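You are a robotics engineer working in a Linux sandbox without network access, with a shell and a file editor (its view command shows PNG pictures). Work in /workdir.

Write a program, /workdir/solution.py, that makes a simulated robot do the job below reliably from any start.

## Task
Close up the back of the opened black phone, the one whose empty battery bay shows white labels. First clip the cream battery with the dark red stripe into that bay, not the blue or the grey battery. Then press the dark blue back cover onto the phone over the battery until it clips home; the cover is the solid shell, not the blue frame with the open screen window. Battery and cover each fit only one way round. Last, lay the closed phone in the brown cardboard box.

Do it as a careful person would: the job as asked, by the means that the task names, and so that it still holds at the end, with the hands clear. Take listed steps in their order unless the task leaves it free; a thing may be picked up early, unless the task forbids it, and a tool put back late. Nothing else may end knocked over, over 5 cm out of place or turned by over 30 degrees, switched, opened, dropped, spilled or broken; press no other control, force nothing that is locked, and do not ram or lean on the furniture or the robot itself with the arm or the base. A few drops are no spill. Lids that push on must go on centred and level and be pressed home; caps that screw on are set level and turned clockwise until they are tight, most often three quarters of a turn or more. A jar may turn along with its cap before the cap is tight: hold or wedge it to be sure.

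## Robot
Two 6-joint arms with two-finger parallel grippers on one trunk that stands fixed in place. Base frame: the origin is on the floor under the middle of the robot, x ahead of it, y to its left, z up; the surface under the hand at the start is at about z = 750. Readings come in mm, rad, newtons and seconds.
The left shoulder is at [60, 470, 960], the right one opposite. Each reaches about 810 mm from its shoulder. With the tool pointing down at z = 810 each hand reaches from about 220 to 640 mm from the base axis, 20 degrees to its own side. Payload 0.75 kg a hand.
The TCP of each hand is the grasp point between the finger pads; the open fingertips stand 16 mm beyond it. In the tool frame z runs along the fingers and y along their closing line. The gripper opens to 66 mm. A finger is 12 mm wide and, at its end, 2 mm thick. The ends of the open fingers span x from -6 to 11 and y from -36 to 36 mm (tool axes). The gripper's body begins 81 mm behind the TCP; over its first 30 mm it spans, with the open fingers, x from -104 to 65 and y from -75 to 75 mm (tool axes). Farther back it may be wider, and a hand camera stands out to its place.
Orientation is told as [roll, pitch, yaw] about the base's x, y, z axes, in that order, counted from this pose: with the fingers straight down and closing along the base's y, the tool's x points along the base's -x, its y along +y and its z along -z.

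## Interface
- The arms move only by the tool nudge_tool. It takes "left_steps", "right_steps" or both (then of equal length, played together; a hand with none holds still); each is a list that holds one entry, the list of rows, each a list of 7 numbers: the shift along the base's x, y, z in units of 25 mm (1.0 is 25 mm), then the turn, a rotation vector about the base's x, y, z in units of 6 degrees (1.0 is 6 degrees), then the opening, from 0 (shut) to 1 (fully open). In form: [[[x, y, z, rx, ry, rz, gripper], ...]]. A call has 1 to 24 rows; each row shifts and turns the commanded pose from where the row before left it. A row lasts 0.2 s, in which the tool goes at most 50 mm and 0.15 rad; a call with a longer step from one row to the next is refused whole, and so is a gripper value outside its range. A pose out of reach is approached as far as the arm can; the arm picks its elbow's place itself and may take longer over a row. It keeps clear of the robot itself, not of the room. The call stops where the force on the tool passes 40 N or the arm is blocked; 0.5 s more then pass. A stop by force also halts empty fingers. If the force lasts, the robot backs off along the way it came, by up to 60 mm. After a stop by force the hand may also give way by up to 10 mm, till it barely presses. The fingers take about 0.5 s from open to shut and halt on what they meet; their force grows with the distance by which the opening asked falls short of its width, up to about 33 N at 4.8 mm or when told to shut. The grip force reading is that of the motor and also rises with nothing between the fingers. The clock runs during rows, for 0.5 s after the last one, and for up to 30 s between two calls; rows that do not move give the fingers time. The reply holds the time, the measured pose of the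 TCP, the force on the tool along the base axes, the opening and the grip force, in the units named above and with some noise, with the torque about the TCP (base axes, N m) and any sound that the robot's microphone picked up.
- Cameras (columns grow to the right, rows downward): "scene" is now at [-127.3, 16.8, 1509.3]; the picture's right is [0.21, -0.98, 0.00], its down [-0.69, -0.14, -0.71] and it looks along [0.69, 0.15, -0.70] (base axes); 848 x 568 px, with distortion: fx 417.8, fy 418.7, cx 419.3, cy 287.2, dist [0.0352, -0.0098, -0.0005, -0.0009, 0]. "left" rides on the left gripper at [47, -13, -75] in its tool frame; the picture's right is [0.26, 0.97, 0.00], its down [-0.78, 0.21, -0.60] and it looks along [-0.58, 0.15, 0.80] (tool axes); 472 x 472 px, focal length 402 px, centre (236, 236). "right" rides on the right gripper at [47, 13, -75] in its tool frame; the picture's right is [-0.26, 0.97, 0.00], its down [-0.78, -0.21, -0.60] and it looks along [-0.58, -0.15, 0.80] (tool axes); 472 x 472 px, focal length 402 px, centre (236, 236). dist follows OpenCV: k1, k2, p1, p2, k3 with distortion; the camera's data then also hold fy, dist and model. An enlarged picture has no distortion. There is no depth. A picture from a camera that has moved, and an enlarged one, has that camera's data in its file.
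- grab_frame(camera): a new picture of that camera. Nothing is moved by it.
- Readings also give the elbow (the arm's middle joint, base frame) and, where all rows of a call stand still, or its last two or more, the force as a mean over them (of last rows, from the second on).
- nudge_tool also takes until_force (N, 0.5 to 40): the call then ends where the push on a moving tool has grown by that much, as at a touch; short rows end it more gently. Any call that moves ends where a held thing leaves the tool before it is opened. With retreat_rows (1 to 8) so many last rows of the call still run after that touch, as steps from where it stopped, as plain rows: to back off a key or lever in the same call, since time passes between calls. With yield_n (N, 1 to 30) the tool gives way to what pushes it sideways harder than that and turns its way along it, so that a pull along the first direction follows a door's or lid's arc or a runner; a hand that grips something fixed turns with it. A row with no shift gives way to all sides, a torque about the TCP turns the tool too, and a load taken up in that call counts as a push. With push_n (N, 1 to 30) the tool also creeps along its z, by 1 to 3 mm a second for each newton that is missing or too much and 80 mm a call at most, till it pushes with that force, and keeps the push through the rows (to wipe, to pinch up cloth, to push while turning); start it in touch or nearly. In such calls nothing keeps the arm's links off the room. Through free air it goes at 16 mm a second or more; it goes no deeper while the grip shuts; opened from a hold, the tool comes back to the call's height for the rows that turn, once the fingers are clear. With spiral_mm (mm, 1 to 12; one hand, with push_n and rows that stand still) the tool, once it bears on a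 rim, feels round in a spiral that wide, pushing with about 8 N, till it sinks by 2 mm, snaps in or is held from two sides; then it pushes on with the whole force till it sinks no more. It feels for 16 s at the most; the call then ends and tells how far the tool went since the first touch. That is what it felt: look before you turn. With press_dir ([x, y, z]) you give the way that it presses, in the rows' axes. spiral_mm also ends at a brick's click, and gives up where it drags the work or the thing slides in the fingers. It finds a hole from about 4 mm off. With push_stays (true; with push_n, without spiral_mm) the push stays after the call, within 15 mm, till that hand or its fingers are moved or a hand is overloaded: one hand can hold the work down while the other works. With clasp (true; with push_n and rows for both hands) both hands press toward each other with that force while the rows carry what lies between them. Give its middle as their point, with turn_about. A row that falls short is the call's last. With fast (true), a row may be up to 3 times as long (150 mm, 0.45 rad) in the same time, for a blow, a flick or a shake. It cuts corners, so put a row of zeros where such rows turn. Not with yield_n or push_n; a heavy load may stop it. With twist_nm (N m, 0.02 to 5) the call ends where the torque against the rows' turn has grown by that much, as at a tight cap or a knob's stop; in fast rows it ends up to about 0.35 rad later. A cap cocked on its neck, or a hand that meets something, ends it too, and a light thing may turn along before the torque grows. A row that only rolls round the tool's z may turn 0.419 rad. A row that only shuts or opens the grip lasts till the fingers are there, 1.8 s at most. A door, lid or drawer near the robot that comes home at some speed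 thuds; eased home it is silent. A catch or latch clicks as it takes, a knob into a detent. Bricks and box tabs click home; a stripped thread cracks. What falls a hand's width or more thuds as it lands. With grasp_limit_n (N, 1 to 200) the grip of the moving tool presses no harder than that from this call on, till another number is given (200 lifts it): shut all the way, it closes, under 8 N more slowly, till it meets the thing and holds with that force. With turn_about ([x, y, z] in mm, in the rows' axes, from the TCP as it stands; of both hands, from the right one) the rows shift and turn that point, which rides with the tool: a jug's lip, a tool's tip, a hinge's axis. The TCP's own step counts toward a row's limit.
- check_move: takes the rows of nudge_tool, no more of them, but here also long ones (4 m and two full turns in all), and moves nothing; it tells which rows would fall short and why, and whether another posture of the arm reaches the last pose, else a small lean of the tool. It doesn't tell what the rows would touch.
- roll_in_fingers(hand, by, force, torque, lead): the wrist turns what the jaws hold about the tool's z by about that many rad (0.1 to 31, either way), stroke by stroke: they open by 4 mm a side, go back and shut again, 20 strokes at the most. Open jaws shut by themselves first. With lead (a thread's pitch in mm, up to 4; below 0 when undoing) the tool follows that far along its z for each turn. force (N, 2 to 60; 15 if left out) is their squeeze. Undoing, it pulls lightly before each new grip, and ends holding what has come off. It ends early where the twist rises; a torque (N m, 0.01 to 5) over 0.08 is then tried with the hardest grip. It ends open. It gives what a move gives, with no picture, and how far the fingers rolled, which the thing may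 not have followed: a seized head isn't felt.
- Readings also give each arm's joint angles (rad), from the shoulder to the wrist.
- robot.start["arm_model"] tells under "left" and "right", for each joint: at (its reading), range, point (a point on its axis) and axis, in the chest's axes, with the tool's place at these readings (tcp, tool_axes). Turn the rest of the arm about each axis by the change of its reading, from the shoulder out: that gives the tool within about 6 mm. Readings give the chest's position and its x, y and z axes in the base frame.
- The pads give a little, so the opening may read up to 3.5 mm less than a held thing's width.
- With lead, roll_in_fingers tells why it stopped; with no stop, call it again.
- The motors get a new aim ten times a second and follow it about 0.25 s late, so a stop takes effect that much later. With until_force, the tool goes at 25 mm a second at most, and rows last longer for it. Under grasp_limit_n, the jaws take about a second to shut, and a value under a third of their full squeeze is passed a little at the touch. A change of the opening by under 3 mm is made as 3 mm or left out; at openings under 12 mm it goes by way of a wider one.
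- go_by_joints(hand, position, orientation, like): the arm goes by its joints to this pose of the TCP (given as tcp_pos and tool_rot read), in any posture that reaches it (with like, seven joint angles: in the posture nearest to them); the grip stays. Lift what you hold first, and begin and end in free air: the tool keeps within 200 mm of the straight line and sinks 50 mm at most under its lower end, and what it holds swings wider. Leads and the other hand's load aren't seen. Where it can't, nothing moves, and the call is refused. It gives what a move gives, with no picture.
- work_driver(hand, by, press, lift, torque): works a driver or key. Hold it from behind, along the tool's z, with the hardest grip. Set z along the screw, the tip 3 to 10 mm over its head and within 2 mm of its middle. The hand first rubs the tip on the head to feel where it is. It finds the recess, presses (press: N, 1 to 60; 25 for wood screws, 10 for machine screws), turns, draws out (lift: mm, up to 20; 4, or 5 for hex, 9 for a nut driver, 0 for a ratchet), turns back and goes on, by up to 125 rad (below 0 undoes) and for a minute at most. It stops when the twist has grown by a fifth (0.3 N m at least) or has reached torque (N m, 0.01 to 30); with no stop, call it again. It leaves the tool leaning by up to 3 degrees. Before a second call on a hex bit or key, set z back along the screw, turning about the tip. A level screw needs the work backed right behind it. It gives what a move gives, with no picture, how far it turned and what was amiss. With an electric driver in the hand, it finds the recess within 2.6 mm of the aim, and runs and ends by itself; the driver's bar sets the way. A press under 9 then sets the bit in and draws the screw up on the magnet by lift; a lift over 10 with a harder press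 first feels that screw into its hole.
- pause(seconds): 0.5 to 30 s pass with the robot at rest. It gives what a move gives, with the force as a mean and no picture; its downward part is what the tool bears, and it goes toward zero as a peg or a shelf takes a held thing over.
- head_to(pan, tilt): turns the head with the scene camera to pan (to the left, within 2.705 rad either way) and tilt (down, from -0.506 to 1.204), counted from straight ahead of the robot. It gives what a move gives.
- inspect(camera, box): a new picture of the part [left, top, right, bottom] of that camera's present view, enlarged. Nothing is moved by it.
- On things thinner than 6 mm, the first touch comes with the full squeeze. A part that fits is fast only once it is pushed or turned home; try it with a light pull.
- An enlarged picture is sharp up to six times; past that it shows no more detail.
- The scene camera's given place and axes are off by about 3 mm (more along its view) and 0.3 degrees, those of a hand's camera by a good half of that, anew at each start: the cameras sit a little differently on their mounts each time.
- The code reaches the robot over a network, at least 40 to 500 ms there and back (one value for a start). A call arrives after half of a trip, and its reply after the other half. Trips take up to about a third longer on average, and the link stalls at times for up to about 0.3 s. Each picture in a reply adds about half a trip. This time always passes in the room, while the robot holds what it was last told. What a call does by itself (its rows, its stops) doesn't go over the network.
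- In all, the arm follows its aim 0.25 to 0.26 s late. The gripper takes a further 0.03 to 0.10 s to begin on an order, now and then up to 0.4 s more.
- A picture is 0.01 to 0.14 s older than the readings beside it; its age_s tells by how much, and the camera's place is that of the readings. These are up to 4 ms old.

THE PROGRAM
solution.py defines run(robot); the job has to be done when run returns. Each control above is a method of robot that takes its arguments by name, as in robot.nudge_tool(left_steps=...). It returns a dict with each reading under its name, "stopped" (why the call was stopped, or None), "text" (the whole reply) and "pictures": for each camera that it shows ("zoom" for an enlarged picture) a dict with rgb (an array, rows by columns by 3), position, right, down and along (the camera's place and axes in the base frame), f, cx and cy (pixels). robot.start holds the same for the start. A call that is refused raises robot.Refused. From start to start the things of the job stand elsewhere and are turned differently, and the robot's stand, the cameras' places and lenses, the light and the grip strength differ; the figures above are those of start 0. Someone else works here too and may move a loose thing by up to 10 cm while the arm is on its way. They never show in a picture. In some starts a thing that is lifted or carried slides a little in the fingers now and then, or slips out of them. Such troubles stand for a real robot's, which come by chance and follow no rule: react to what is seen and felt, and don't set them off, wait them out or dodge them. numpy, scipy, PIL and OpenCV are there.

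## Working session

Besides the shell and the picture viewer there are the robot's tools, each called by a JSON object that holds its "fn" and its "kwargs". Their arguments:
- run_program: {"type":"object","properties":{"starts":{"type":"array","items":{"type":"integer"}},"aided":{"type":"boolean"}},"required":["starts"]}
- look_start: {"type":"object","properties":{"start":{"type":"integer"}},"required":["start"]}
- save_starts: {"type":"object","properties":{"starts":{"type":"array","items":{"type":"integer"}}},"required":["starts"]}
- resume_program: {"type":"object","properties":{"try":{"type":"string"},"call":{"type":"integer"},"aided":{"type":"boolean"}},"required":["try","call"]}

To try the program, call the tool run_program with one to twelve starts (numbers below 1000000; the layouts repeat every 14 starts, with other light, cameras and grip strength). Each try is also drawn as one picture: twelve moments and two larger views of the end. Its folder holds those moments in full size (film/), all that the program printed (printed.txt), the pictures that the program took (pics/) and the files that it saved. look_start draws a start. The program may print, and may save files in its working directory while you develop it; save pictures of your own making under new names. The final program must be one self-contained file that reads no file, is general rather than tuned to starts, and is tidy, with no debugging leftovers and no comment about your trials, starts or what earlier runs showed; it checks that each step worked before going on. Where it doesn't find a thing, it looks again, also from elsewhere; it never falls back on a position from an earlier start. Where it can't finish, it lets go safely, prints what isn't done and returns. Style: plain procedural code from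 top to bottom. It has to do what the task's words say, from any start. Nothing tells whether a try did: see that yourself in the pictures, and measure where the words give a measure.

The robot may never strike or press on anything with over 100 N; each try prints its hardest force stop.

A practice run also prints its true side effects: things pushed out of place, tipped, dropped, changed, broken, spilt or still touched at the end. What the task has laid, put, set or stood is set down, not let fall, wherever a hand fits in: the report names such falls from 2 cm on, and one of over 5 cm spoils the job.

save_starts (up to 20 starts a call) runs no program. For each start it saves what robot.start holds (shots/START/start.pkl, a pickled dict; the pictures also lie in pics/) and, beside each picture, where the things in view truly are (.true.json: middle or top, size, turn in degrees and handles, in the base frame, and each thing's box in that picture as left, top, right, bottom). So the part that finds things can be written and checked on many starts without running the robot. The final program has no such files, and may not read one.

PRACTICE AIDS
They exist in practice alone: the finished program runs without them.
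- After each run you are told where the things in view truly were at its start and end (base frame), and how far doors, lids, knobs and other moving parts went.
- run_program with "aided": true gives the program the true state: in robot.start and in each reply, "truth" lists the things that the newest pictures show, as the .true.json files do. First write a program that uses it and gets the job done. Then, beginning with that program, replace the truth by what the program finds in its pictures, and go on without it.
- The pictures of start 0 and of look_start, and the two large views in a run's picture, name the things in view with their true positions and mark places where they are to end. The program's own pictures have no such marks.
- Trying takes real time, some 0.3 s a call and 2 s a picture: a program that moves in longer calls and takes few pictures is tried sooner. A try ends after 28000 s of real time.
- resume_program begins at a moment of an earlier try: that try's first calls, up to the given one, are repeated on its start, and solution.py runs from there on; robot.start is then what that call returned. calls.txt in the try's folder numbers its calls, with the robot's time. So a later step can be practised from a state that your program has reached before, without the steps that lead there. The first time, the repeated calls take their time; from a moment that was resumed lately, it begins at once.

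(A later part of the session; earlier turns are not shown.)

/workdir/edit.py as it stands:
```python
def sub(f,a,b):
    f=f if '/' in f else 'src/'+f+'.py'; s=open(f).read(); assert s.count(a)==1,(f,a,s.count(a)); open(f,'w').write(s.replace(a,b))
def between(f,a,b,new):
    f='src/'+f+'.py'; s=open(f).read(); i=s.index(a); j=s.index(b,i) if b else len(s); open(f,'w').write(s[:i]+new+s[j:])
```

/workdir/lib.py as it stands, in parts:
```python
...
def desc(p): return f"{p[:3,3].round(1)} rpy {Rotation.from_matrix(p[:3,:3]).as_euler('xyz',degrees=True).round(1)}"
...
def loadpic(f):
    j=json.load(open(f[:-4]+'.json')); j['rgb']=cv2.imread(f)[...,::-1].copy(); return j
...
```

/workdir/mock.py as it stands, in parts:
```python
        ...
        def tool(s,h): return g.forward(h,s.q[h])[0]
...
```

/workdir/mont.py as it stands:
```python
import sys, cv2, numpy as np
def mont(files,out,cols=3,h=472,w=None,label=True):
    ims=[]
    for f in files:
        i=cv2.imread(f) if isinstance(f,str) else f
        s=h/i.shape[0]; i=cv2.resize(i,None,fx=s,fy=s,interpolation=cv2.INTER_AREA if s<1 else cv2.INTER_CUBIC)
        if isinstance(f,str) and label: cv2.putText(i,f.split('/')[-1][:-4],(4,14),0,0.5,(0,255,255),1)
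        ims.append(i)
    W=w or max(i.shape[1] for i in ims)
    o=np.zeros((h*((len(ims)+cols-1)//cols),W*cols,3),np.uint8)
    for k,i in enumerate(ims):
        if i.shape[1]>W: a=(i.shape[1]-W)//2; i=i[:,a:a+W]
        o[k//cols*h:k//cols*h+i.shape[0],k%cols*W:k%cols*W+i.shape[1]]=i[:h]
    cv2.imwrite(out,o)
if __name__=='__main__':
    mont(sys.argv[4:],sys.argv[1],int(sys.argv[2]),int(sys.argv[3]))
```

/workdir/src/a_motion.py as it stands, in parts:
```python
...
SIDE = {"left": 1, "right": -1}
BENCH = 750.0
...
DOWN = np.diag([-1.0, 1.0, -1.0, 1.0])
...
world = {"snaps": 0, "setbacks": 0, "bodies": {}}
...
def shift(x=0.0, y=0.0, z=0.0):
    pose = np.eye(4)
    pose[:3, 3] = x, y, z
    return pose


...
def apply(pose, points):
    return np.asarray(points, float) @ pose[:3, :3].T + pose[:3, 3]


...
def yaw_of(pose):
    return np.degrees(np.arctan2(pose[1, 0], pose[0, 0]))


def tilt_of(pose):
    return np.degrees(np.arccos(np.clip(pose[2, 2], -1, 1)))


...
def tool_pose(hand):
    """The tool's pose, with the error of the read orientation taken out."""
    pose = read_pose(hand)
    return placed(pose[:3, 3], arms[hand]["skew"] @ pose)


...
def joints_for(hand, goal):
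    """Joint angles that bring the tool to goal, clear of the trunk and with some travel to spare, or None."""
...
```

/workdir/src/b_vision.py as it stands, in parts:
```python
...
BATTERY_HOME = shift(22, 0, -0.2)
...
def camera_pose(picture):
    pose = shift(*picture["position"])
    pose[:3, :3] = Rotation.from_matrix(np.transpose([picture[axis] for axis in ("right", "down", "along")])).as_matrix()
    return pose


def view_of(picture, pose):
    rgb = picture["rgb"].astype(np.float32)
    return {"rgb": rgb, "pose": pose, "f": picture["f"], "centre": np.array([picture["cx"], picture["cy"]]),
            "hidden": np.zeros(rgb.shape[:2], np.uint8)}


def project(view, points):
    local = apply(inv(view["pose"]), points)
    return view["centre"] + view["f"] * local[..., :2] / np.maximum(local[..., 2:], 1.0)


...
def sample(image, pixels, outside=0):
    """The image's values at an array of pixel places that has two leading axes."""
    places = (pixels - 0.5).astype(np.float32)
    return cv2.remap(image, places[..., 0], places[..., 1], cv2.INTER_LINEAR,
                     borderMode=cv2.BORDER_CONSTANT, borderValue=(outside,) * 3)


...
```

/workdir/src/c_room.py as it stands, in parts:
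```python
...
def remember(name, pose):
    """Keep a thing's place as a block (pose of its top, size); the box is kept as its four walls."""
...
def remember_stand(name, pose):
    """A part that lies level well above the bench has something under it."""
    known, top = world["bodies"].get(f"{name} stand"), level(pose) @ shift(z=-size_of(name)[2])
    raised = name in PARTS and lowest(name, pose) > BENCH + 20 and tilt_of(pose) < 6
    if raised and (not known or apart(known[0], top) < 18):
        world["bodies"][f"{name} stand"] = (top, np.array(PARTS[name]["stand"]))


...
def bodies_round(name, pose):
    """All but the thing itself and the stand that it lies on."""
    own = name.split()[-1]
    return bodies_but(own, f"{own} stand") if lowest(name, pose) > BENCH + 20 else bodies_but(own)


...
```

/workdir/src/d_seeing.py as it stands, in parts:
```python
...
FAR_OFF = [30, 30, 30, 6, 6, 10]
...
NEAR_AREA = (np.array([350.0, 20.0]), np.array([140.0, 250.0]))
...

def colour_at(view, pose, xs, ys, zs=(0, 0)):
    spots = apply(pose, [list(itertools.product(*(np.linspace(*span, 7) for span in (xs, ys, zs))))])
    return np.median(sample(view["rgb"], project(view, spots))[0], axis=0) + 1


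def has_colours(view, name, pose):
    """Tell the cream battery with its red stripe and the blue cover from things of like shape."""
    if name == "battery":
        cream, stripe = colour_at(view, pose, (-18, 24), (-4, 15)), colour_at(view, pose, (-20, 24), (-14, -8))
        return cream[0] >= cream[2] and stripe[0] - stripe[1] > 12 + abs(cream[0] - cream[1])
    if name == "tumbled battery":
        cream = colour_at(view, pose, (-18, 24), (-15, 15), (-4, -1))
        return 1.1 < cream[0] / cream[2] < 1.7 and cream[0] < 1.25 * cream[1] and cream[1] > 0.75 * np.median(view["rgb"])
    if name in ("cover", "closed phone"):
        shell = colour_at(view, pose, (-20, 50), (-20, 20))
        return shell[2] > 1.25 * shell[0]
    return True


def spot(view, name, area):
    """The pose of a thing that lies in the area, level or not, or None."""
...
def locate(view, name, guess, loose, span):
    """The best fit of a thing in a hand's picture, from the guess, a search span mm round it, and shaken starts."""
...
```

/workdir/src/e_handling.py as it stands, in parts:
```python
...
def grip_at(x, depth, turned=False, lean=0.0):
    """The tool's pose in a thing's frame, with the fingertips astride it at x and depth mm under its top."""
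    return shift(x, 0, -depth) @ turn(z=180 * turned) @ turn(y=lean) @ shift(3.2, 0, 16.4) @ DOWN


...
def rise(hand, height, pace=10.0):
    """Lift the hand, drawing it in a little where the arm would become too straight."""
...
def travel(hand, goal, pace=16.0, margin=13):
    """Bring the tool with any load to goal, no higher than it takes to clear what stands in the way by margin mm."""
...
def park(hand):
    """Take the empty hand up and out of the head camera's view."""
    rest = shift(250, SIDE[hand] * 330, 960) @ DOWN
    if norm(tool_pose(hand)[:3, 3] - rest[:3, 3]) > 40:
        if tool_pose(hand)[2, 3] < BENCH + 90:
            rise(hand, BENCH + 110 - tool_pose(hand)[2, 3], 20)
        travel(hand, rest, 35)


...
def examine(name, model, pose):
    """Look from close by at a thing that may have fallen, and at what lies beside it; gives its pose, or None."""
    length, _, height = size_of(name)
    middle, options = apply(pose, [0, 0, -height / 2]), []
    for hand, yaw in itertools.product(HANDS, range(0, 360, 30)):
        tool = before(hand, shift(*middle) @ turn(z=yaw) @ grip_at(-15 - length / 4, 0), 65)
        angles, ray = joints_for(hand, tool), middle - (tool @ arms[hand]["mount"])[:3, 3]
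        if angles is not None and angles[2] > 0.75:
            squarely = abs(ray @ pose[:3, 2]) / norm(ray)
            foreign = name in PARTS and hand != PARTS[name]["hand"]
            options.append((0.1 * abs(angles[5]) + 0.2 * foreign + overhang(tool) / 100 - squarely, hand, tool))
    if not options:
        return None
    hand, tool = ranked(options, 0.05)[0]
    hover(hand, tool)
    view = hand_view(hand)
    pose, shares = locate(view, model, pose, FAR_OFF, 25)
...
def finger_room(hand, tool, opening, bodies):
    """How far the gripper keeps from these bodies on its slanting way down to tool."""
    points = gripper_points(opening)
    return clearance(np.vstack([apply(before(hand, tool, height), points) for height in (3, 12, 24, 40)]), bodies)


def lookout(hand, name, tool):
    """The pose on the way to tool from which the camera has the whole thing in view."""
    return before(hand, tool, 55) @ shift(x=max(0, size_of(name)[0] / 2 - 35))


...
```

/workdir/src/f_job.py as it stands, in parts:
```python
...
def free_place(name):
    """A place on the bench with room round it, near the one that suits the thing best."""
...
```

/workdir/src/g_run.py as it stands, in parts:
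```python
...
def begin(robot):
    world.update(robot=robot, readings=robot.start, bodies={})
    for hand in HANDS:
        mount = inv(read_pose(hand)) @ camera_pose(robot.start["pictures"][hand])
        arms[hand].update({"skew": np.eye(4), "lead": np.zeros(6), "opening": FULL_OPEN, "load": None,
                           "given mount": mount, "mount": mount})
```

```bash
cd /workdir && cat src/b_vision.py
```

```text
# ---------------------------------------------------------------- what things look like

# An edge's tint weighs red, green and blue so that the inner side of the edge comes out higher.
TINTS = np.array([[-1 / 3] * 3, [1 / 3] * 3, [0.5, 0.5, -1], [-0.8, -0.5, 1], [0.7, 0.5, -1.1],
                  [0, -1, 0], [0.8, 0, -0.8], [-0.8, 0, 1.2]])
DARK, LIGHT, CREAM, BLUE, WINDOW, RED, BROWN, PALE = range(8)
BAY = (-5.0, 49.0, -17.5, 17.5)


def rim(x0, x1, y0, y1, radius, z, gap=2.0):
    """Points round a rounded rectangle: a row holds a point, its outward normal and its tangent."""
    corners = np.array([(x1 - radius, y1 - radius), (x0 + radius, y1 - radius),
                        (x0 + radius, y0 + radius), (x1 - radius, y0 + radius)])
    rows = []
    for index, (first, last) in enumerate(zip(corners, np.roll(corners, -1, axis=0))):
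        side = np.pi / 2 * (index + 1)
        count = int(round(norm(last - first) / gap))
        spots = [(first, side - np.pi / 12 * step) for step in (5, 3, 1) if radius]
        spots += [(first + (step + 1) / (count + 1) * (last - first), side) for step in range(count)]
        for (x, y), angle in spots:
            cos, sin = np.cos(angle), np.sin(angle)
            rows.append([x + radius * cos, y + radius * sin, z, cos, sin, 0, -sin, cos, 0])
    return np.array(rows)


def stroke(first, last, normal):
    """Rows like those of rim for a straight edge."""
    way = np.subtract(last, first)
    return np.array([[*(first + part * way), *normal, *way / norm(way)] for part in np.linspace(0.1, 0.9, 12)])


def ring(radius):
    """Rows like those of rim for a circle."""
    angles = np.linspace(0, 2 * np.pi, 36, endpoint=False)
    return np.array([[radius * cos, radius * sin, 0, cos, sin, 0, -sin, cos, 0]
                     for cos, sin in zip(np.cos(angles), np.sin(angles))])


def facing(edge, x=None, but_x=None):
    """The part of a rim whose normal has (x) or has not (but_x) this x component."""
    return edge[abs(edge[:, 3] - x) < 0.5] if x else edge[abs(edge[:, 3] - but_x) > 0.5]


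def model_of(size, *edges):
    """Each edge is (part, when it shows, tint, rim). The origin is the middle of the top face."""
    rows = np.vstack([edge[3] for edge in edges])
    part, shows, tint = (np.concatenate([[edge[field]] * len(edge[3]) for edge in edges]) for field in range(3))
    rows[:, 5] += (shows == "upper") * 1.0 - np.isin(shows, ("lower", "glossy wall"))
    return {"size": size, "points": rows[:, :3], "normals": rows[:, 3:6], "tangents": rows[:, 6:],
            "part": part, "shows": shows, "tint": tint}


PHONE_BODY = [("body", "upper", DARK, rim(-57, 57, -23.5, 23.5, 6.3, 0)),
              ("body", "glossy wall", DARK, rim(-57, 57, -23.5, 23.5, 6.3, -10))]
BATTERY_MARKS = [("stripe", "always", RED, rim(-23.22, 25.3, -15.56, -6.37, 0, 0)),
                 ("cap", "always", LIGHT, facing(rim(-24.13, 26.5, -16.9, 16.9, 0, 0), x=-1))]
BATTERY_FACES = [edge for outline, face, z in (("upper", "above", -0.4), ("lower", "below", -4.6)) for edge in (
    ("body", outline, CREAM, facing(rim(-24.1, 26.3, -16.8, 16.8, 0, z), but_x=-1)),
    ("cap", outline, DARK, facing(rim(-26.4, 26.3, -16.8, 16.8, 0, z, 3), x=-1)),
    ("cap", face, LIGHT, facing(rim(-24.1, 26.3, -16.8, 16.8, 0, z, 3), x=-1)))]
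BATTERY_CORNERS = [(part, shows, tint, stroke((x, 16.8 * side, -1), (x, 16.8 * side, -4), (np.sign(x), side * out, 0))[::3])
                   for side in (-1, 1) for part, shows, tint, x, out in (
                       ("body", "corner", CREAM, 26.3, 1), ("cap", "corner", DARK, -26.4, 1))]
COVER = [("body", "upper", BLUE, rim(-59.26, 59.26, -25.73, 25.73, 8.2, 0.45)),
         ("body", "lower", BLUE, rim(-59.13, 59.13, -25.6, 25.6, 8.1, -7.7)),
         *[("windows", shows, WINDOW, rim(*window, z)) for shows, z in (("front", 0), ("back", -0.65))
           for window in ((-52.93, -27.2, -19.78, 3.87, 5.3), (-52.91, -29.21, 12.52, 21.34, 3.2))]]
BATTERY_HOME = shift(22, 0, -0.2)
COVER_HOME = shift(0, 0, 1.5)
MODELS = {
    "phone": model_of(
        (114, 47, 10.5), *PHONE_BODY,
        ("bay", "bay wall", DARK, rim(*BAY, 0, 0)),
        ("label", "bay floor", LIGHT, rim(25.9, 46.1, -15.1, 15.1, 0, -5.7)),
        ("plates", "bay floor", LIGHT, rim(5, 22.1, 1.45, 15.05, 0, -5.7, 3)),
        ("plates", "bay floor", LIGHT, rim(5, 22.1, -15.05, -1.45, 0, -5.7, 3))),
    "plain phone": model_of((114, 47, 10.5), *PHONE_BODY),
    "loaded phone": model_of(
        (114, 47, 10.5), *PHONE_BODY,
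        *[(part, shows, tint, rows + np.r_[BATTERY_HOME[:3, 3], np.zeros(6)]) for part, shows, tint, rows in BATTERY_MARKS],
        ("battery", "always", CREAM, facing(rim(-4.5, 48.5, -17, 17, 0, -0.4), but_x=-1))),
    "battery": model_of(
        (53, 34, 5), *BATTERY_MARKS,
        ("body", "upper", CREAM, facing(rim(-26.5, 26.26, -16.83, 16.93, 0, -1.5), but_x=-1)),
        ("body", "lower", CREAM, facing(rim(-26.5, 26.26, -16.83, 16.93, 0, -3.9), but_x=-1))),
    "tumbled battery": model_of((53, 34, 5), *BATTERY_FACES, *BATTERY_CORNERS),
    "cover": model_of((119, 51.5, 7), *COVER),
    "closed phone": model_of((119, 51.5, 12), *COVER),
    "spool": model_of((57, 57, 27), ("body", "always", PALE, ring(28.5)), ("hole", "always", DARK, ring(7.5))),
    "box": model_of(
        (200, 170, 60),
        ("body", "upper", BROWN, rim(-100, 100, -85, 85, 0, 0, 5)),
        ("body", "lower", BROWN, rim(-100, 100, -85, 85, 0, -60, 5))),
    "open fingers": model_of((12, 71, 0), *[edge for side in (-1, 1) for edge in (
        ("tips", "always", DARK, stroke((8.1, 33 * side, 16.4), (-1.67, 33 * side, 16.4), (0, -side, 1))),
        ("insides", "always", DARK, stroke((-1.67, 33 * side, 16.4), (-9.02, 35.1 * side, -3.6), (0, -side, 0))),
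        ("outsides", "always", DARK, stroke((8.1, 35.5 * side, 16.4), (12, 44.6 * side, -3.6), (0, side, 0))))]),
}


def corners_of(size, margin=0.0):
    length, width, height = size
    return np.array([[x * (length / 2 + margin), y * (width / 2 + margin), z]
                     for x in (-1, 1) for y in (-1, 1) for z in (margin, -height)])


def size_of(name):
    return np.array(MODELS[name]["size"], float)


def finger_corners(side, opening, margin=0.0):
    """Corners of a finger's last 60 mm, in the tool's frame."""
    inner = opening / 2 - margin
    return np.array([[x, side * y, z] for z, xs, ys in (
        (16.4 + margin, (-1.7 - margin, 8.1 + margin), (inner, inner + 2.5 + 2 * margin)),
        (-43.6, (-24 - margin, 20 + margin), (inner, inner + 30 + 2 * margin))) for x in xs for y in ys])


# ---------------------------------------------------------------- pictures

def camera_pose(picture):
    pose = shift(*picture["position"])
    pose[:3, :3] = Rotation.from_matrix(np.transpose([picture[axis] for axis in ("right", "down", "along")])).as_matrix()
    return pose


def view_of(picture, pose):
    rgb = picture["rgb"].astype(np.float32)
    return {"rgb": rgb, "pose": pose, "f": picture["f"], "centre": np.array([picture["cx"], picture["cy"]]),
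            "hidden": np.zeros(rgb.shape[:2], np.uint8)}


def project(view, points):
    local = apply(inv(view["pose"]), points)
    return view["centre"] + view["f"] * local[..., :2] / np.maximum(local[..., 2:], 1.0)


def on_plane(view, points, height):
    """Where the lines of sight through the points meet the level plane at this height (x, y)."""
    rays = view["pose"][:3, 3] - points
    return (points + rays * (height - points[:, 2:]) / rays[:, 2:])[:, :2]


def sample(image, pixels, outside=0):
    """The image's values at an array of pixel places that has two leading axes."""
    places = (pixels - 0.5).astype(np.float32)
    return cv2.remap(image, places[..., 0], places[..., 1], cv2.INTER_LINEAR,
                     borderMode=cv2.BORDER_CONSTANT, borderValue=(outside,) * 3)


def hide(view, corners):
    """Mark the part of the picture that the body with these corners covers."""
    cv2.fillConvexPoly(view["hidden"], cv2.convexHull(project(view, corners).astype(np.int32)), 255)


def showing(view, model, pose):
    """Which of the model's edge points can be seen, as far as the thing's own shape goes."""
    points, shows = model["points"], model["shows"]
    rays = apply(inv(pose), view["pose"][:3, 3]) - points
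    shares = rays * model["normals"] / norm(rays, axis=1, keepdims=True)
    toward, above = shares[:, 0] + shares[:, 1], rays[:, 2] / norm(rays, axis=1)
    x, y, _ = (points - rays * points[:, 2:] / rays[:, 2:]).T
    through_bay = (x > BAY[0] + 0.7) & (x < BAY[1] - 0.7) & (abs(y) < BAY[3] - 0.7)
    rules = {"upper": toward * above < 0, "lower": toward * np.sign(above) > 0.02, "corner": shares[:, 0] * shares[:, 1] < 0,
             "above": above > 0.15, "below": above < -0.15, "front": toward > 0.02, "back": toward < 0,
             "glossy wall": toward > 0.25, "bay wall": toward < -0.12, "bay floor": through_bay}
    return np.select([shows == rule for rule in rules], list(rules.values()), True)


def find_edges(view, points, tangents, normals, tints, scope):
    """Search scope mm to both sides of each edge point for a step in its tint.

    Gives the normals of the planes of sight through the steps, which points are in view, and which have a step.
    """
    pixels = project(view, points)
    along = project(view, points + 0.5 * tangents) - pixels
    along /= norm(along, axis=1, keepdims=True) + 1e-9
    across = along[:, ::-1] * [-1, 1]
    across *= np.sign(np.sum(across * (project(view, points + 0.5 * normals) - pixels), axis=1, keepdims=True))
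    span = max(2.0, scope * view["f"] / np.median(norm(points - view["pose"][:3, 3], axis=1)))
    steps = np.arange(-span - 4, span + 4.01, 0.5)
    line = pixels[:, None] + steps[:, None] * across[:, None]
    colours = np.mean([sample(view["rgb"], line + side * along[:, None]) for side in range(-2, 3)], axis=0)
    slopes = -2 * ndimage.gaussian_filter1d(colours, 1.6, axis=1, order=1)
    slope = np.einsum("nsc,nc->ns", slopes, TINTS[tints])
    slope = np.where(tints[:, None] == WINDOW, np.maximum(slope, abs(slopes.mean(axis=2)) / 2), slope)
    slope, steps = slope[:, 7:-7], steps[7:-7]
    peaks = (slope[:, 1:-1] > slope[:, :-2]) & (slope[:, 1:-1] >= slope[:, 2:])
    merit = np.where(peaks, slope[:, 1:-1], 0) * np.exp(-0.5 * (steps[1:-1] / span) ** 2)
    best = merit.argmax(axis=1) + 1
    inner, peak, outer = (slope[np.arange(len(points)), best + step] for step in (-1, 0, 1))
    offset = steps[best] + np.clip(0.25 * (inner - outer) / np.minimum(inner - 2 * peak + outer, -1e-6), -0.5, 0.5)
    rays = np.c_[(pixels + offset[:, None] * across - view["centre"]) / view["f"], np.ones(len(points))]
    planes = np.cross(rays, np.c_[along, np.zeros(len(points))]) @ view["pose"][:3, :3].T
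    in_view = sample(view["hidden"], line[:, [0, len(line[0]) // 2, -1]], outside=255).max(axis=1) == 0
    return planes / (norm(planes, axis=1, keepdims=True) + 1e-9), in_view, in_view & (merit.max(axis=1) > 0) & (peak > 2.5)


def fit(view, name, guess, loose, scopes, start=None):
    """The pose that lays the model's edges on the picture's, and for each part in view the share that matches.

    loose tells how far off the guess may be: mm along and degrees about the thing's own axes.
    """
    model, pose, eye = MODELS[name], guess if start is None else start, view["pose"][:3, 3]
    axes = np.kron(np.eye(2), guess[:3, :3])
    stiffness = axes / np.r_[loose[:3], np.radians(loose[3:])] ** 2 @ axes.T
    grain = norm(guess[:3, 3] - eye) / view["f"]
    for scope in scopes:
        planes, in_view, found = find_edges(view, apply(pose, model["points"]), model["tangents"] @ pose[:3, :3].T,
                                            model["normals"] @ pose[:3, :3].T, model["tint"], scope)
        in_view &= showing(view, model, pose)
        found &= in_view
        scale = max(scope / 3, 0.5 * grain)
        for _ in range(5):
            points = apply(pose, model["points"])
            misses = np.sum(planes * (points - eye), axis=1)
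            weights = found / (scale ** 2 + misses ** 2) / 4
            jacobian = np.c_[planes, np.cross(points - pose[:3, 3], planes)]
            step = np.linalg.solve(jacobian.T * weights @ jacobian + stiffness,
                                   stiffness @ gap_between(guess, pose) - jacobian.T @ (weights * misses))
            pose = placed(pose[:3, 3] + step[:3], spin(step[3:]) @ pose)
    matched = found & (abs(misses) < max(0.35, grain, scopes[-1] / 2))
    shares = {}
    for part in set(model["part"]):
        visible = in_view[model["part"] == part].sum()
        if part == "body" or visible >= 12:
            shares[part] = matched[model["part"] == part].sum() / max(20 if part == "body" else 1, visible)
    return pose, shares


def search(view, name, middle, half, yaws, grain, count=3, attitude=np.eye(4)):
    """Likely poses of a thing within half (x, y) of middle, turned from attitude by one of the yaws, the best first."""
    model = MODELS[name]
    border = int(np.ceil((norm(model["size"][:2]) / 2 + model["size"][2] * 1.2) / grain))
    inner = np.ceil(np.divide(half, grain)).astype(int)
    xs, ys = (middle[axis] + grain * np.arange(-inner[axis] - border, inner[axis] + border + 1) for axis in (0, 1))
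    pixels = project(view, np.stack(np.broadcast_arrays(xs[:, None], ys, middle[2]), axis=-1))
    blur = 0.5 * grain * view["f"] / norm(middle - view["pose"][:3, 3])
    plane = cv2.GaussianBlur(sample(cv2.GaussianBlur(view["rgb"], (0, 0), blur), pixels), (0, 0), 0.7)
    clear = cv2.erode((sample(view["hidden"], pixels, outside=255) == 0).astype(np.uint8), np.ones((5, 5)))
    responses = {}
    for tint in set(model["tint"]):
        dx, dy = np.gradient(plane @ TINTS[tint].astype(np.float32))
        for way in range(24):
            drop = -dx * np.cos(way * np.pi / 12) - dy * np.sin(way * np.pi / 12)
            response = np.clip(drop / (np.hypot(dx, dy) + 4), 0, 1) ** 3
            responses[tint, way] = cv2.dilate(np.where(clear, response, 0.15).astype(np.float32), np.ones((2, 2)))
    scores = np.zeros((len(yaws), *(2 * inner + 1)), np.float32)
    for score, yaw in zip(scores, yaws):
        pose = shift(*middle) @ turn(z=yaw) @ attitude
        seen = showing(view, model, pose)
        points, ahead, beside = (on_plane(view, apply(pose, (model["points"] + step)[seen]), middle[2])
                                 for step in (0, model["tangents"], model["normals"]))
        across = (ahead - points)[:, ::-1] * [-1, 1]
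        across *= np.sign(np.sum(across * (beside - points), axis=1, keepdims=True))
        cells = np.rint((points - middle[:2]) / grain + 0.5)
        ways = np.rint(np.arctan2(across[:, 1], across[:, 0]) * 12 / np.pi).astype(int) % 24
        for (i, j), tint, way in zip(np.clip(cells.astype(int) + border, 0, 2 * border), model["tint"][seen], ways):
            score += responses[tint, way][i:i + score.shape[0], j:j + score.shape[1]]
        score /= seen.sum()
    peaks = np.argwhere(scores == ndimage.maximum_filter(scores, (5, 9, 9), mode="nearest"))
    peaks = peaks[np.argsort(-scores[tuple(peaks.T)])[:count]]
    return [shift(xs[i + border], ys[j + border], middle[2]) @ turn(z=yaws[index]) @ attitude for index, i, j in peaks]
```

```bash
cd /workdir && cat lib.py | head -30; cat > t_cov2.py <<'E'
from lib import *
d='runs/071_start117/pics/'
for f,guess in (('498_zoom',None),('502_left',1),('515_left',1),('546_left',1),('559_left',1),('445_left',2),('472_left',2)):
    pic=loadpic(d+f+'.png'); v=view_of(pic,camera_pose(pic))
    if guess is None:
        G=spot(v,'cover',NEAR_AREA); print(f,G[:3,3],yaw_of(G),colour_at(v,G,(-20,50),(-20,20))); 
        pic=loadpic(d+'441_zoom.png'); v=view_of(pic,camera_pose(pic)); G2=spot(v,'cover',NEAR_AREA); print(G2[:3,3],yaw_of(G2),colour_at(v,G2,(-20,50),(-20,20))); continue
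    p,s=locate(v,'cover',G if guess==1 else G2,FAR_OFF,25)
    c=colour_at(v,p,(-20,50),(-20,20))
    print(f,p[:3,3].round(),round(yaw_of(p)),s,c,c[2]/c[0],np.median(v['rgb'],axis=(0,1)))
E
python3 t_cov2.py
```

```text
import glob,numpy as np,cv2,pickle,json,time
exec(''.join(open(f).read() for f in sorted(glob.glob('/workdir/src/[a-y]_*.py'))))
from mont import mont
np.set_printoptions(suppress=True,linewidth=200,precision=2)
def draw(view,items,gamma=.8,hidden=False):
    im=(255*(view['rgb'][...,::-1]/255.)**gamma).astype(np.uint8).copy()
    if hidden: im[view['hidden']>0,2]=120
    for name,pose in items:
        m=MODELS[name]; s=showing(view,m,pose)
        for a in project(view,apply(pose,m['points'][s])): cv2.circle(im,(int(a[0]*4-2),int(a[1]*4-2)),3,(0,255,0),-1,cv2.LINE_AA,2)
    return im
def desc(p): return f"{p[:3,3].round(1)} rpy {Rotation.from_matrix(p[:3,:3]).as_euler('xyz',degrees=True).round(1)}"
def sh(s): return {str(k):round(float(v),2) for k,v in s.items()}
def loadpic(f):
    j=json.load(open(f[:-4]+'.json')); j['rgb']=cv2.imread(f)[...,::-1].copy(); return j
def loadview(run,i):
    d=glob.glob(f'/workdir/runs/{run:03d}_*')[0] if isinstance(run,int) else run
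    v,name,pose,args=pickle.load(open(f'{d}/w{i:03d}.pkl','rb')); v['rgb']=v['rgb'].astype(np.float32); return v,name,pose,args
def note(v,n,p,s,*a,**k): print('   ',desc(p),sh(s))
def log(*a): pass
def keep(*a,**k): pass
    [264.  170.2 757.9] rpy [ -0.1  -0.  -74.9] {'windows': 0.85, 'body': 1.0}
498_zoom [263.99 170.16 757.92] -74.90711732947217 [57.02 66.12 89.06]
    [297.7  -1.4 770.2] rpy [ -1.5  -0.3 -96.4] {'windows': 0.85, 'body': 0.83}
[297.68  -1.4  770.17] -96.44603482007749 [61.21 71.07 96.38]
502_left [257. 171. 759.] -76 {np.str_('windows'): np.float64(1.0), np.str_('body'): np.float64(0.88)} [69.36 69.32 88.13] 1.2707049 [174. 163. 155.]
515_left [257. 171. 759.] -76 {np.str_('windows'): np.float64(0.9864864864864865), np.str_('body'): np.float64(0.8581081081081081)} [67.64 67.7  82.04] 1.2129945 [153. 143. 135.]
546_left [257. 171. 759.] -76 {np.str_('windows'): np.float64(1.0), np.str_('body'): np.float64(0.8590604026845637)} [78.91 81.2  96.72] 1.2257426 [183. 172. 162.]
559_left [257. 171. 759.] -76 {np.str_('windows'): np.float64(1.0), np.str_('body'): np.float64(0.8590604026845637)} [71.51 72.88 92.39] 1.2919648 [178. 167. 158.]
445_left [291.  -1. 769.] -98 {np.str_('windows'): np.float64(1.0), np.str_('body'): np.float64(0.96)} [ 94.56  94.93 113.42] 1.1993968 [139. 129. 120.]
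472_left [293.   1. 769.] -98 {np.str_('windows'): np.float64(1.0), np.str_('body'): np.float64(0.7466666666666667)} [55.97 61.44 84.79] 1.5150933 [91. 87. 90.]
```

```bash
cd /workdir && cat > t_cov3.py <<'E'
from lib import *
import collections
res=collections.defaultdict(list)
for d in sorted(glob.glob('runs/05[4-9]*')+glob.glob('runs/06[0-2]*')+glob.glob('runs/04[89]*')+glob.glob('runs/070*')):
    fs=sorted(glob.glob(d+'/w*.pkl'))
    for f in fs[::2]:
        try: v,n,p,a=pickle.load(open(f,'rb'))
        except Exception: continue
        if n not in('cover','closed phone','phone','loaded phone'): continue
        v['rgb']=v['rgb'].astype(np.float32)
        dist=norm(p[:3,3]-v['pose'][:3,3])
        if dist<135 or p[2,3]>800: continue
        kind=('cover' if n in('cover','closed phone') else 'phone', 'head' if dist>500 else 'hand')
        xs=(-20,50) if kind[0]=='cover' else (-50,-8)
        c=colour_at(v,p,xs,(-20,20)); rgb=v['rgb'][::4,::4]+1
        cast=np.median(rgb[...,2]/rgb[...,0])
        res[kind].append((c[2]/c[0],cast,c[2]/c[0]/np.clip(cast,.85,1.15),c[2]/c[0]/np.clip(cast,.85,1.0),d[5:]+f[-8:-4]))
for k,l in res.items():
    a=np.array([e[:4] for e in l]); print(k,len(l))
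    for j,nm in enumerate(('raw','cast','norm','norm1')): print('   ',nm,np.percentile(a[:,j],[0,1,5,50,95,99,100]))
    print('    extremes',[ (round(float(e[0]),2),round(float(e[1]),2),e[4]) for e in sorted(l,key=lambda e:e[2]*(1 if k[0]=='cover' else -1))[:3]])
E
time python3 t_cov3.py
```

```text
('phone', 'head') 111
    raw [0.83 0.84 0.91 0.99 1.1  1.15 1.16]
    cast [0.83 0.84 0.9  0.99 1.08 1.12 1.12]
    norm [0.97 0.98 0.99 1.02 1.04 1.05 1.05]
    norm1 [0.97 0.98 0.99 1.02 1.1  1.15 1.16]
    extremes [(1.07, 1.01, '048_start53w036'), (0.98, 0.94, '057_start81w012'), (1.1, 1.05, '057_start85w112')]
('phone', 'hand') 262
    raw [0.84 0.85 0.88 1.01 1.35 1.53 1.57]
    cast [0.82 0.83 0.86 0.96 1.08 1.12 1.17]
    norm [0.98 0.99 1.01 1.04 1.35 1.46 1.49]
    norm1 [0.98 0.99 1.01 1.05 1.39 1.53 1.57]
    extremes [(1.53, 1.03, '057_start88w050'), (1.48, 1.0, '056_start74w070'), (1.43, 0.98, '049_start35w064')]
('cover', 'hand') 159
    raw [1.2  1.23 1.28 1.48 1.72 1.82 1.87]
    cast [0.83 0.83 0.85 0.97 1.08 1.14 1.14]
    norm [1.3  1.35 1.4  1.53 1.67 1.74 1.75]
    norm1 [1.3  1.37 1.42 1.56 1.73 1.82 1.87]
    extremes [(1.28, 0.98, '056_start74w056'), (1.4, 1.04, '056_start69w074'), (1.54, 1.14, '056_start76w064')]
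('cover', 'head') 95
    raw [1.4  1.46 1.48 1.65 1.8  1.86 1.9 ]
    cast [0.88 0.88 0.9  0.99 1.06 1.11 1.11]
    norm [1.49 1.49 1.6  1.67 1.75 1.76 1.76]
    norm1 [1.49 1.49 1.6  1.69 1.8  1.86 1.9 ]
    extremes [(1.4, 0.94, '054_start67w076'), (1.48, 1.0, '049_start29w092'), (1.52, 0.96, '048_start50w034')]
real	0m21.909s
user	0m4.198s
sys	0m14.296s
```

```bash
cd /workdir && cat > t_cov4.py <<'E'
from lib import *
import collections
res=collections.defaultdict(list)
def cast_of(v):
    rgb=v['rgb'][::4,::4]+1
    return np.clip(np.median(rgb/rgb[...,1:2],axis=(0,1)),0.88,1.12)
for d in sorted(glob.glob('runs/0[45]*')+glob.glob('runs/06[0-2]*')+glob.glob('runs/070*')):
    fs=sorted(glob.glob(d+'/w*.pkl'))
    for f in fs:
        try: v,n,p,a=pickle.load(open(f,'rb'))
        except Exception: continue
        if n not in('battery','tumbled battery'): continue
        v['rgb']=v['rgb'].astype(np.float32)
        dist=norm(p[:3,3]-v['pose'][:3,3])
        if dist<125 or p[2,3]>800 or (n=='battery' and tilt_of(p)>35): continue
        kind=(n,'head' if dist>500 else 'hand'); k=cast_of(v)
        if n=='battery':
            c,s=colour_at(v,p,(-18,24),(-4,15)),colour_at(v,p,(-20,24),(-14,-8)); c2,s2=c/k,s/k
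            res[kind].append((c[0]/c[2],c2[0]/c2[2],s[0]-s[1]-abs(c[0]-c[1]),s2[0]-s2[1]-abs(c2[0]-c2[1]),d[5:]+f[-8:-4]))
        else:
            c=colour_at(v,p,(-18,24),(-15,15),(-4,-1)); c2=c/k
            res[kind].append((c[0]/c[2],c2[0]/c2[2],c[0]/c[1],c2[0]/c2[1],d[5:]+f[-8:-4]))
for k,l in res.items():
    a=np.array([e[:4] for e in l]); print(k,len(l))
    for j,nm in enumerate(('r/b raw','r/b norm','2 raw','2 norm')): print('   ',nm,np.percentile(a[:,j],[0,1,5,50,95,99,100]))
E
time python3 t_cov4.py
```

```text
('tumbled battery', 'head') 139
    r/b raw [1.17 1.17 1.25 1.27 1.37 1.66 1.8 ]
    r/b norm [1.17 1.18 1.26 1.27 1.35 1.53 1.75]
    2 raw [1.05 1.05 1.05 1.06 1.1  1.23 1.26]
    2 norm [1.05 1.05 1.06 1.07 1.08 1.17 1.22]
('tumbled battery', 'hand') 209
    r/b raw [1.   1.   1.1  1.22 1.33 1.47 1.67]
    r/b norm [0.98 1.02 1.12 1.27 1.31 1.37 1.6 ]
    2 raw [0.99 1.   1.   1.02 1.09 1.23 1.73]
    2 norm [0.98 1.02 1.03 1.07 1.08 1.19 1.7 ]
('battery', 'head') 241
    r/b raw [1.11 1.12 1.18 1.3  1.42 1.45 1.46]
    r/b norm [1.   1.07 1.19 1.27 1.34 1.36 1.36]
    2 raw [18.25 18.61 21.02 36.37 54.   66.9  67.61]
    2 norm [18.25 18.61 20.17 36.11 51.46 61.34 62.11]
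('battery', 'hand') 331
    r/b raw [1.   1.04 1.16 1.33 1.5  1.55 1.76]
    r/b norm [0.93 1.06 1.13 1.3  1.33 1.37 1.62]
    2 raw [-15.88 -10.29  15.65  44.3   74.45  82.77  91.92]
    2 norm [-13.94  -9.26  15.32  45.6   74.7   82.77  91.92]
real	0m23.604s
user	0m6.463s
sys	0m9.881s
```

```bash
cd /workdir && grep -h "BYSTANDER" runs/0[4-7]*/out.txt | sed -E 's/ *BYSTANDER (.*) # .*/\1/' | sort | uniq -c; python3 - <<'E'
import json,glob
for s in range(14):
    f=glob.glob(f'/workdir/shots/{s}/pics/*.true.json'); T={}
    for g in f:
        j=json.load(open(g)); j=j if isinstance(j,list) else j.get('things',j)
        for t in j:
            if 'centre' in t: T[t['name']]=t
    g=lambda n:([int(v) for v in T[n]['centre']],T[n].get('size'),T[n].get('foot_top_z')) if n in T else None
    print(s,g('hot air station'),g('hot air handpiece'),g('box for repaired phones')[0],g('small transformer')[0] if g('small transformer') else None)
E
```

```text
     54 box for repaired phones
      1 hot air handpiece
      4 hot air heat knob
      4 hot air station
      4 hot air switch
     21 solder wire spool
0 ([495, -266, 817], [100.0, 136.0, 135.0], [750.0, 885.0]) ([534, -188, 795], [184.0, 32.0, 32.0], [756.0, 834.0]) [549, 42, 780] [354, -101, 767]
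1 ([545, -216, 817], [100.0, 136.0, 135.0], [750.0, 885.0]) ([584, -138, 795], [184.0, 32.0, 32.0], [756.0, 834.0]) [615, 85, 780] [405, -50, 767]
2 ([495, -266, 817], [100.0, 136.0, 135.0], [750.0, 885.0]) ([534, -188, 795], [184.0, 32.0, 32.0], [756.0, 834.0]) [557, -44, 780] [354, -101, 767]Traceback (most recent call last):
  File "<stdin>", line 9, in <module>
TypeError: 'NoneType' object is not subscriptable
```

```bash
cd /workdir && grep "BYSTANDER hot air \(station\|handp\)" runs/0[4-7]*/out.txt | cut -c1-160; python3 - <<'E'
import json,glob
for s in range(14):
    f=glob.glob(f'/workdir/shots/{s}/pics/*.true.json'); T={}
    for g in f:
        j=json.load(open(g)); j=j if isinstance(j,list) else j.get('things',j)
        for t in j:
            if 'centre' in t: T[t['name']]=t
    g=lambda n:[int(v) for v in T[n]['centre'][:2]] if n in T else None
    print(s,g('hot air station'),g('hot air handpiece'),g('box for repaired phones'),g('small transformer'))
E
for d in runs/05[4-9]* runs/06[0-2]*; do grep -q "laying right" $d/out.txt 2>/dev/null && { s=${d##*start}; echo "L$((s%14)) $(grep ' r n' $d/trace.txt | tail -3 | sed -E 's/.* p(\[[^]]*\]).*/\1/' | tr '\n' ' ')"; }; done | sort | uniq | head -30
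```

```text
runs/051_start59/out.txt:   BYSTANDER hot air station # 74 [ 495. -266.  817.  -90.] -> [ 498. -271.  817.  -88.]
runs/051_start59/out.txt:   BYSTANDER hot air station # 84 [ 498. -271.  817.  -88.] -> [ 501. -275.  817.  -86.]
runs/051_start59/out.txt:   BYSTANDER hot air handpiece # 84 [ 534. -188.  795. -180.] -> [ 534. -188.  795.  179.]
runs/051_start59/out.txt:   BYSTANDER hot air station # 94 [ 501. -275.  817.  -86.] -> [ 503. -278.  817.  -86.]
runs/051_start59/out.txt:   BYSTANDER hot air station # 125 [ 503. -278.  817.  -86.] -> [ 502. -288.  818.  -83.]
0 [495, -266] [534, -188] [549, 42] [354, -101]
1 [545, -216] [584, -138] [615, 85] [405, -50]
2 [495, -266] [534, -188] [557, -44] [354, -101]
3 [495, -266] None None [354, -101]
4 [495, -266] [534, -188] [522, -28] [354, -101]
5 [495, -316] [534, -238] [532, -66] [355, -150]
6 [495, -266] [534, -188] [575, -22] [354, -101]
7 [495, -266] None [554, 12] [354, -101]
8 [495, -316] [534, -238] [574, -39] [354, -151]
9 [495, -266] [534, -188] [557, -8] [354, -101]
10 [495, -266] [534, -188] [550, 38] [355, -100]
11 [545, -316] [584, -238] [594, -57] [404, -151]
12 [495, -266] [534, -188] [535, 0] [354, -101]
13 [495, -216] None [506, 11] [354, -51]
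L11 [571, -68, 856] [569, -70, 867] [255, -328, 978] 
L11 [573, -62, 870] [397, -208, 927] [253, -330, 975] 
L12 [517, -31, 849] [373, -192, 928] [253, -326, 987] 
L12 [521, -25, 856] [370, -192, 919] [251, -327, 974] 
L12 [522, -24, 858] [363, -202, 927] [250, -329, 976] 
L2 [530, -45, 856] [374, -204, 927] [254, -327, 981] 
L2 [533, -36, 863] [374, -203, 926] [251, -328, 976] 
L2 [538, -39, 858] [364, -214, 928] [252, -329, 976] 
L3 [563, -44, 859] [401, -192, 919] [249, -328, 975] 
L3 [573, -53, 858] [326, -266, 952] [253, -328, 978] 
L4 [272, -34, 795] [272, -33, 858] [250, -326, 971] 
L4 [526, -54, 799] [520, -61, 859] [251, -330, 973] 
L4 [530, -51, 790] [523, -57, 856] [255, -327, 980] 
L5 [512, -86, 862] [272, -308, 962] [250, -328, 971] 
L5 [515, -89, 860] [274, -310, 966] [253, -327, 975] 
L6 [559, -48, 858] [401, -191, 918] [251, -326, 977] 
L6 [563, -48, 856] [419, -179, 910] [253, -330, 977] 
L8 [543, -39, 860] [392, -188, 918] [252, -329, 974] 
L8 [545, -30, 856] [409, -168, 915] [253, -326, 981] 
L9 [546, -39, 848] [400, -184, 923] [255, -326, 986] 
L9 [549, -27, 861] [400, -176, 919] [252, -327, 977] 
```

```bash
cd /workdir && cat > /tmp/e.py <<'E'
from edit import *
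sub('d_seeing','''def colour_at(view, pose, xs, ys, zs=(0, 0)):
    spots = apply(pose, [list(itertools.product(*(np.linspace(*span, 7) for span in (xs, ys, zs))))])
    return np.median(sample(view["rgb"], project(view, spots))[0], axis=0) + 1
''','''def colour_at(view, pose, xs, ys, zs=(0, 0)):
    """The colour of a patch on a thing, with the picture's colour cast taken out."""
    spots = apply(pose, [list(itertools.product(*(np.linspace(*span, 7) for span in (xs, ys, zs))))])
    pixels = view["rgb"][::4, ::4] + 1
    cast = np.clip(np.median(pixels / pixels[..., 1:2], axis=(0, 1)), 0.88, 1.12)
    return (np.median(sample(view["rgb"], project(view, spots))[0], axis=0) + 1) / cast
''')
sub('d_seeing','shell[2] > 1.25 * shell[0]','shell[2] > 1.2 * shell[0]')
sub('e_handling','''    rest = shift(250, SIDE[hand] * 330, 960) @ DOWN
    if norm(tool_pose(hand)[:3, 3] - rest[:3, 3]) > 40:
        if tool_pose(hand)[2, 3] < BENCH + 90:
            rise(hand, BENCH + 110 - tool_pose(hand)[2, 3], 20)
        travel(hand, rest, 35)
''','''    rest, position = shift(250, SIDE[hand] * 330, 960) @ DOWN, tool_pose(hand)[:3, 3]
    if norm(position - rest[:3, 3]) > 40:
        height = BENCH + (165 if position[0] > 400 else 110) - position[2]
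        if height > 20:
            rise(hand, height, 20)
        travel(hand, rest, 35)
''')
sub('e_handling','''        if angles is not None and angles[2] > 0.75:
            squarely''','''        among_tall_things = tool[0, 3] > 385 and tool[1, 3] < -110
        if angles is not None and angles[2] > 0.75 and not among_tall_things:
            squarely''')
E
PYTHONPATH=. python3 /tmp/e.py; ls shots; sed -n 1,25p t_grip.py; grep -n "check_move" runs/071_start117/calls.txt | tr '\n' ' '; sed -n '140,150p' runs/071_start117/calls.txt
```

```text
0
1
10
11
12
13
2
3
4
5
6
7
8
9
from lib import *
def log(*a): pass
class R: pass
for s in range(14):
    r=R(); r.start=pickle.load(open(f'shots/{s}/start.pkl','rb')); world['bodies']={}; begin(r)
    T={t['name']:t for t in json.load(open(glob.glob(f'shots/{s}/pics/*scene*.true.json')[0]))['things'] if 'centre' in t}
    B=[t for t in json.load(open(glob.glob(f'shots/{s}/pics/*scene*.true.json')[0]))['things'] if t['name'].startswith('box') and 'top' in t][0]; BOX=shift(*B['top'])@shift(z=58)@turn(z=B['yaw'])
    P=lambda n:shift(*T[n]['centre'][:2],T[n]['foot_top_z'][1])@turn(z=T[n]['yaw']-90)
    for n,k in (('battery','cream phone battery'),('cover','phone back cover')): remember(n,P(k)); remember_stand(n,P(k))
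    remember('box',BOX)
    ph=P('opened keypad phone'); pl=free_place('phone'); c=choose_grip('phone',ph,pl,6,('right','left'),(False,True))
    out=[s,pl[:2,3],round(float(room_at('phone',pl))),c and (c[0],float(c[1][0,3].round()),round(float(finger_room(c[0],'phone',ph@c[1],62))))]
    remember('phone',pl)
    for n,p in PARTS.items():
        k={'battery':'cream phone battery','cover':'phone back cover'}[n]
        c=choose_grip(n,P(k),pl@p['home'],p['depth'],(p['hand'],),(p['turned'],))
        J=[joints_for(p['hand'],pl@q@c[1]) for q in tuck_poses(p['hand'],n,pl)]
        out+=[n[:3],c[1][0,3],[None if j is None else round(float(j[2]),2) for j in (J[0],J[1],J[-1])],free_place(n)[:2,3]]
    h,tool,off=plan_laying(BOX); out+=[h[0],round(tilt_of(tool@DOWN)),round(float(joints_for(h,tool)[2]),2)]
    print(*out)
14:14 14.5 s check_move 40:40 54.4 s check_move 88:88 112.4 s check_move 110:110 144.3 s check_move 138:138 187.0 s check_move 166:166 232.6 s check_move 193:193 276.2 s check_move 227:227 325.0 s check_move 228:228 325.1 s check_move 229:229 325.3 s check_move 269:269 383.0 s check_move 305:305 438.2 s check_move 361:361 506.5 s check_move 425:425 671.3 s check_move 510:510 909.4 s check_move 140 192.7 s nudge_tool
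141 192.9 s grab_frame
142 195.4 s nudge_tool
143 195.5 s grab_frame
144 197.5 s nudge_tool
145 197.6 s grab_frame
146 199.4 s nudge_tool
147 199.5 s grab_frame
148 201.3 s nudge_tool
149 202.7 s nudge_tool
150 202.8 s grab_frame
```

{"fn": "save_starts", "kwargs": {"starts": [117]}}

```text
shots/117: start.pkl, pics/000_scene.true.json, pics/000_right.true.json, pics/000_left.true.json
```

```bash
cd /workdir && cat > t_awk.py <<'E'
from lib import *
def note(*a,**k): pass
class R: pass
r=R(); r.start=pickle.load(open('shots/117/start.pkl','rb')); begin(r)
d='runs/071_start117/pics/'
def V(n): p=loadpic(d+n+'_zoom.png'); return view_of(p,camera_pose(p))
world['head']=V('046')
b0=spot(V('046'),'battery',NEAR_AREA); remember_stand('battery',b0); print('stand',desc(world['bodies']['battery stand'][0]))
remember('phone',spot(V('157'),'phone',NEAR_AREA)); print(desc(world['bodies']['phone'][0]))
print('free',desc(free_place('battery')))
for n in ('157','189','219','337'):
    pose=spot(V(n),'battery',NEAR_AREA); remember('battery',pose); print(n,desc(pose))
    for x in (0,-6.4,6.4):
        grip=grip_at(x,2.8,True); tool=pose@grip
        J=[joints_for('right',t) for t in (tool,lookout('right','battery',tool),shift(z=5)@world['bodies']['phone'][0]@BATTERY_HOME@grip)]
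        print('  ',x,[None if j is None else j.round(2).tolist() for j in J],finger_room('right',tool,49,bodies_round('battery',pose)))
print(r.start['arm_model']['right']['range'])
E
python3 t_awk.py
```

```text
    [ 356.4 -156.9  788.5] rpy [-0.9 -2.4  0.5] {'stripe': 0.91, 'cap': 1.0, 'body': 0.77}
stand [ 356.4 -156.9  783.5] rpy [0.  0.  0.5]
    [294.6 -37.6 761.4] rpy [ -0.6  -0.3 -90.7] {'label': 1.0, 'body': 0.99, 'bay': 1.0, 'plates': 1.0}
[294.6 -37.6 761.4] rpy [ -0.6  -0.3 -90.7]
free [ 265. -215.  755.] rpy [  0.   0. -60.]
    [ 265.2 -221.3  761.3] rpy [ -0.4  -1.7 -60.8] {'stripe': 1.0, 'cap': 1.0, 'body': 0.97}
157 [ 265.2 -221.3  761.3] rpy [ -0.4  -1.7 -60.8]
   0 [[0.91, 0.35, 2.19, -0.04, 0.62, -1.14], [0.88, 0.15, 2.24, -0.04, 0.77, -1.18], [1.05, 0.68, 1.52, 0.01, 0.95, -0.51]] 37.29494585204266
   -6.4 [[0.93, 0.35, 2.18, -0.04, 0.62, -1.12], [0.89, 0.16, 2.23, -0.04, 0.78, -1.16], [1.06, 0.7, 1.49, 0.01, 0.97, -0.5]] 36.216471365852065
   6.4 [[0.89, 0.34, 2.2, -0.04, 0.62, -1.16], [0.86, 0.14, 2.25, -0.04, 0.77, -1.2], [1.05, 0.66, 1.55, 0.01, 0.94, -0.52]] 36.34982639583526
    [ 268.3 -222.1  760.9] rpy [ -0.4  -1.7 -61.5] {'stripe': 1.0, 'cap': 1.0, 'body': 0.97}
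189 [ 268.3 -222.1  760.9] rpy [ -0.4  -1.7 -61.5]
   0 [[0.9, 0.35, 2.19, -0.04, 0.62, -1.14], [0.87, 0.15, 2.23, -0.04, 0.77, -1.17], [1.05, 0.68, 1.52, 0.01, 0.95, -0.51]] 34.52742107117612
   -6.4 [[0.92, 0.36, 2.18, -0.04, 0.63, -1.12], [0.89, 0.16, 2.22, -0.04, 0.78, -1.16], [1.06, 0.7, 1.49, 0.01, 0.97, -0.5]] 34.252109436435
   6.4 [[0.88, 0.35, 2.2, -0.04, 0.62, -1.15], [0.85, 0.15, 2.24, -0.04, 0.77, -1.19], [1.05, 0.66, 1.55, 0.01, 0.94, -0.52]] 33.76893235138225
    [ 267.3 -221.   760.3] rpy [ -0.3  -1.8 -61.3] {'stripe': 1.0, 'cap': 1.0, 'body': 0.97}
219 [ 267.3 -221.   760.3] rpy [ -0.3  -1.8 -61.3]
   0 [[0.9, 0.35, 2.19, -0.05, 0.62, -1.13], [0.88, 0.15, 2.23, -0.04, 0.77, -1.17], [1.05, 0.68, 1.52, 0.01, 0.95, -0.51]] 35.18529903839718
   -6.4 [[0.92, 0.36, 2.18, -0.05, 0.62, -1.11], [0.89, 0.16, 2.22, -0.04, 0.77, -1.15], [1.06, 0.7, 1.49, 0.01, 0.97, -0.5]] 34.25621683125467
   6.4 [[0.89, 0.35, 2.2, -0.05, 0.61, -1.14], [0.86, 0.15, 2.24, -0.04, 0.77, -1.18], [1.05, 0.66, 1.55, 0.01, 0.94, -0.52]] 34.12282676099725
    [ 268.2 -220.6  760.1] rpy [ -0.3  -1.8 -61.3] {'stripe': 1.0, 'cap': 1.0, 'body': 0.97}
337 [ 268.2 -220.6  760.1] rpy [ -0.3  -1.8 -61.3]
   0 [[0.9, 0.35, 2.19, -0.05, 0.62, -1.13], [0.87, 0.16, 2.23, -0.04, 0.77, -1.17], [1.05, 0.68, 1.52, 0.01, 0.95, -0.51]] 34.214481715511454
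   -6.4 [[0.92, 0.36, 2.18, -0.05, 0.62, -1.11], [0.89, 0.16, 2.22, -0.04, 0.77, -1.15], [1.06, 0.7, 1.49, 0.01, 0.97, -0.5]] 33.29632879642502
   6.4 [[0.89, 0.35, 2.2, -0.05, 0.61, -1.14], [0.86, 0.15, 2.24, -0.04, 0.77, -1.18], [1.05, 0.66, 1.55, 0.01, 0.94, -0.52]] 33.13834577265869
[[-3.05433, 3.05433], [-1.81514, 1.22173], [0.0, 0.0], [0.03491, 3.10669], [-3.05433, 3.05433], [-1.8326, 2.19911], [-3.05433, 3.05433]]
```

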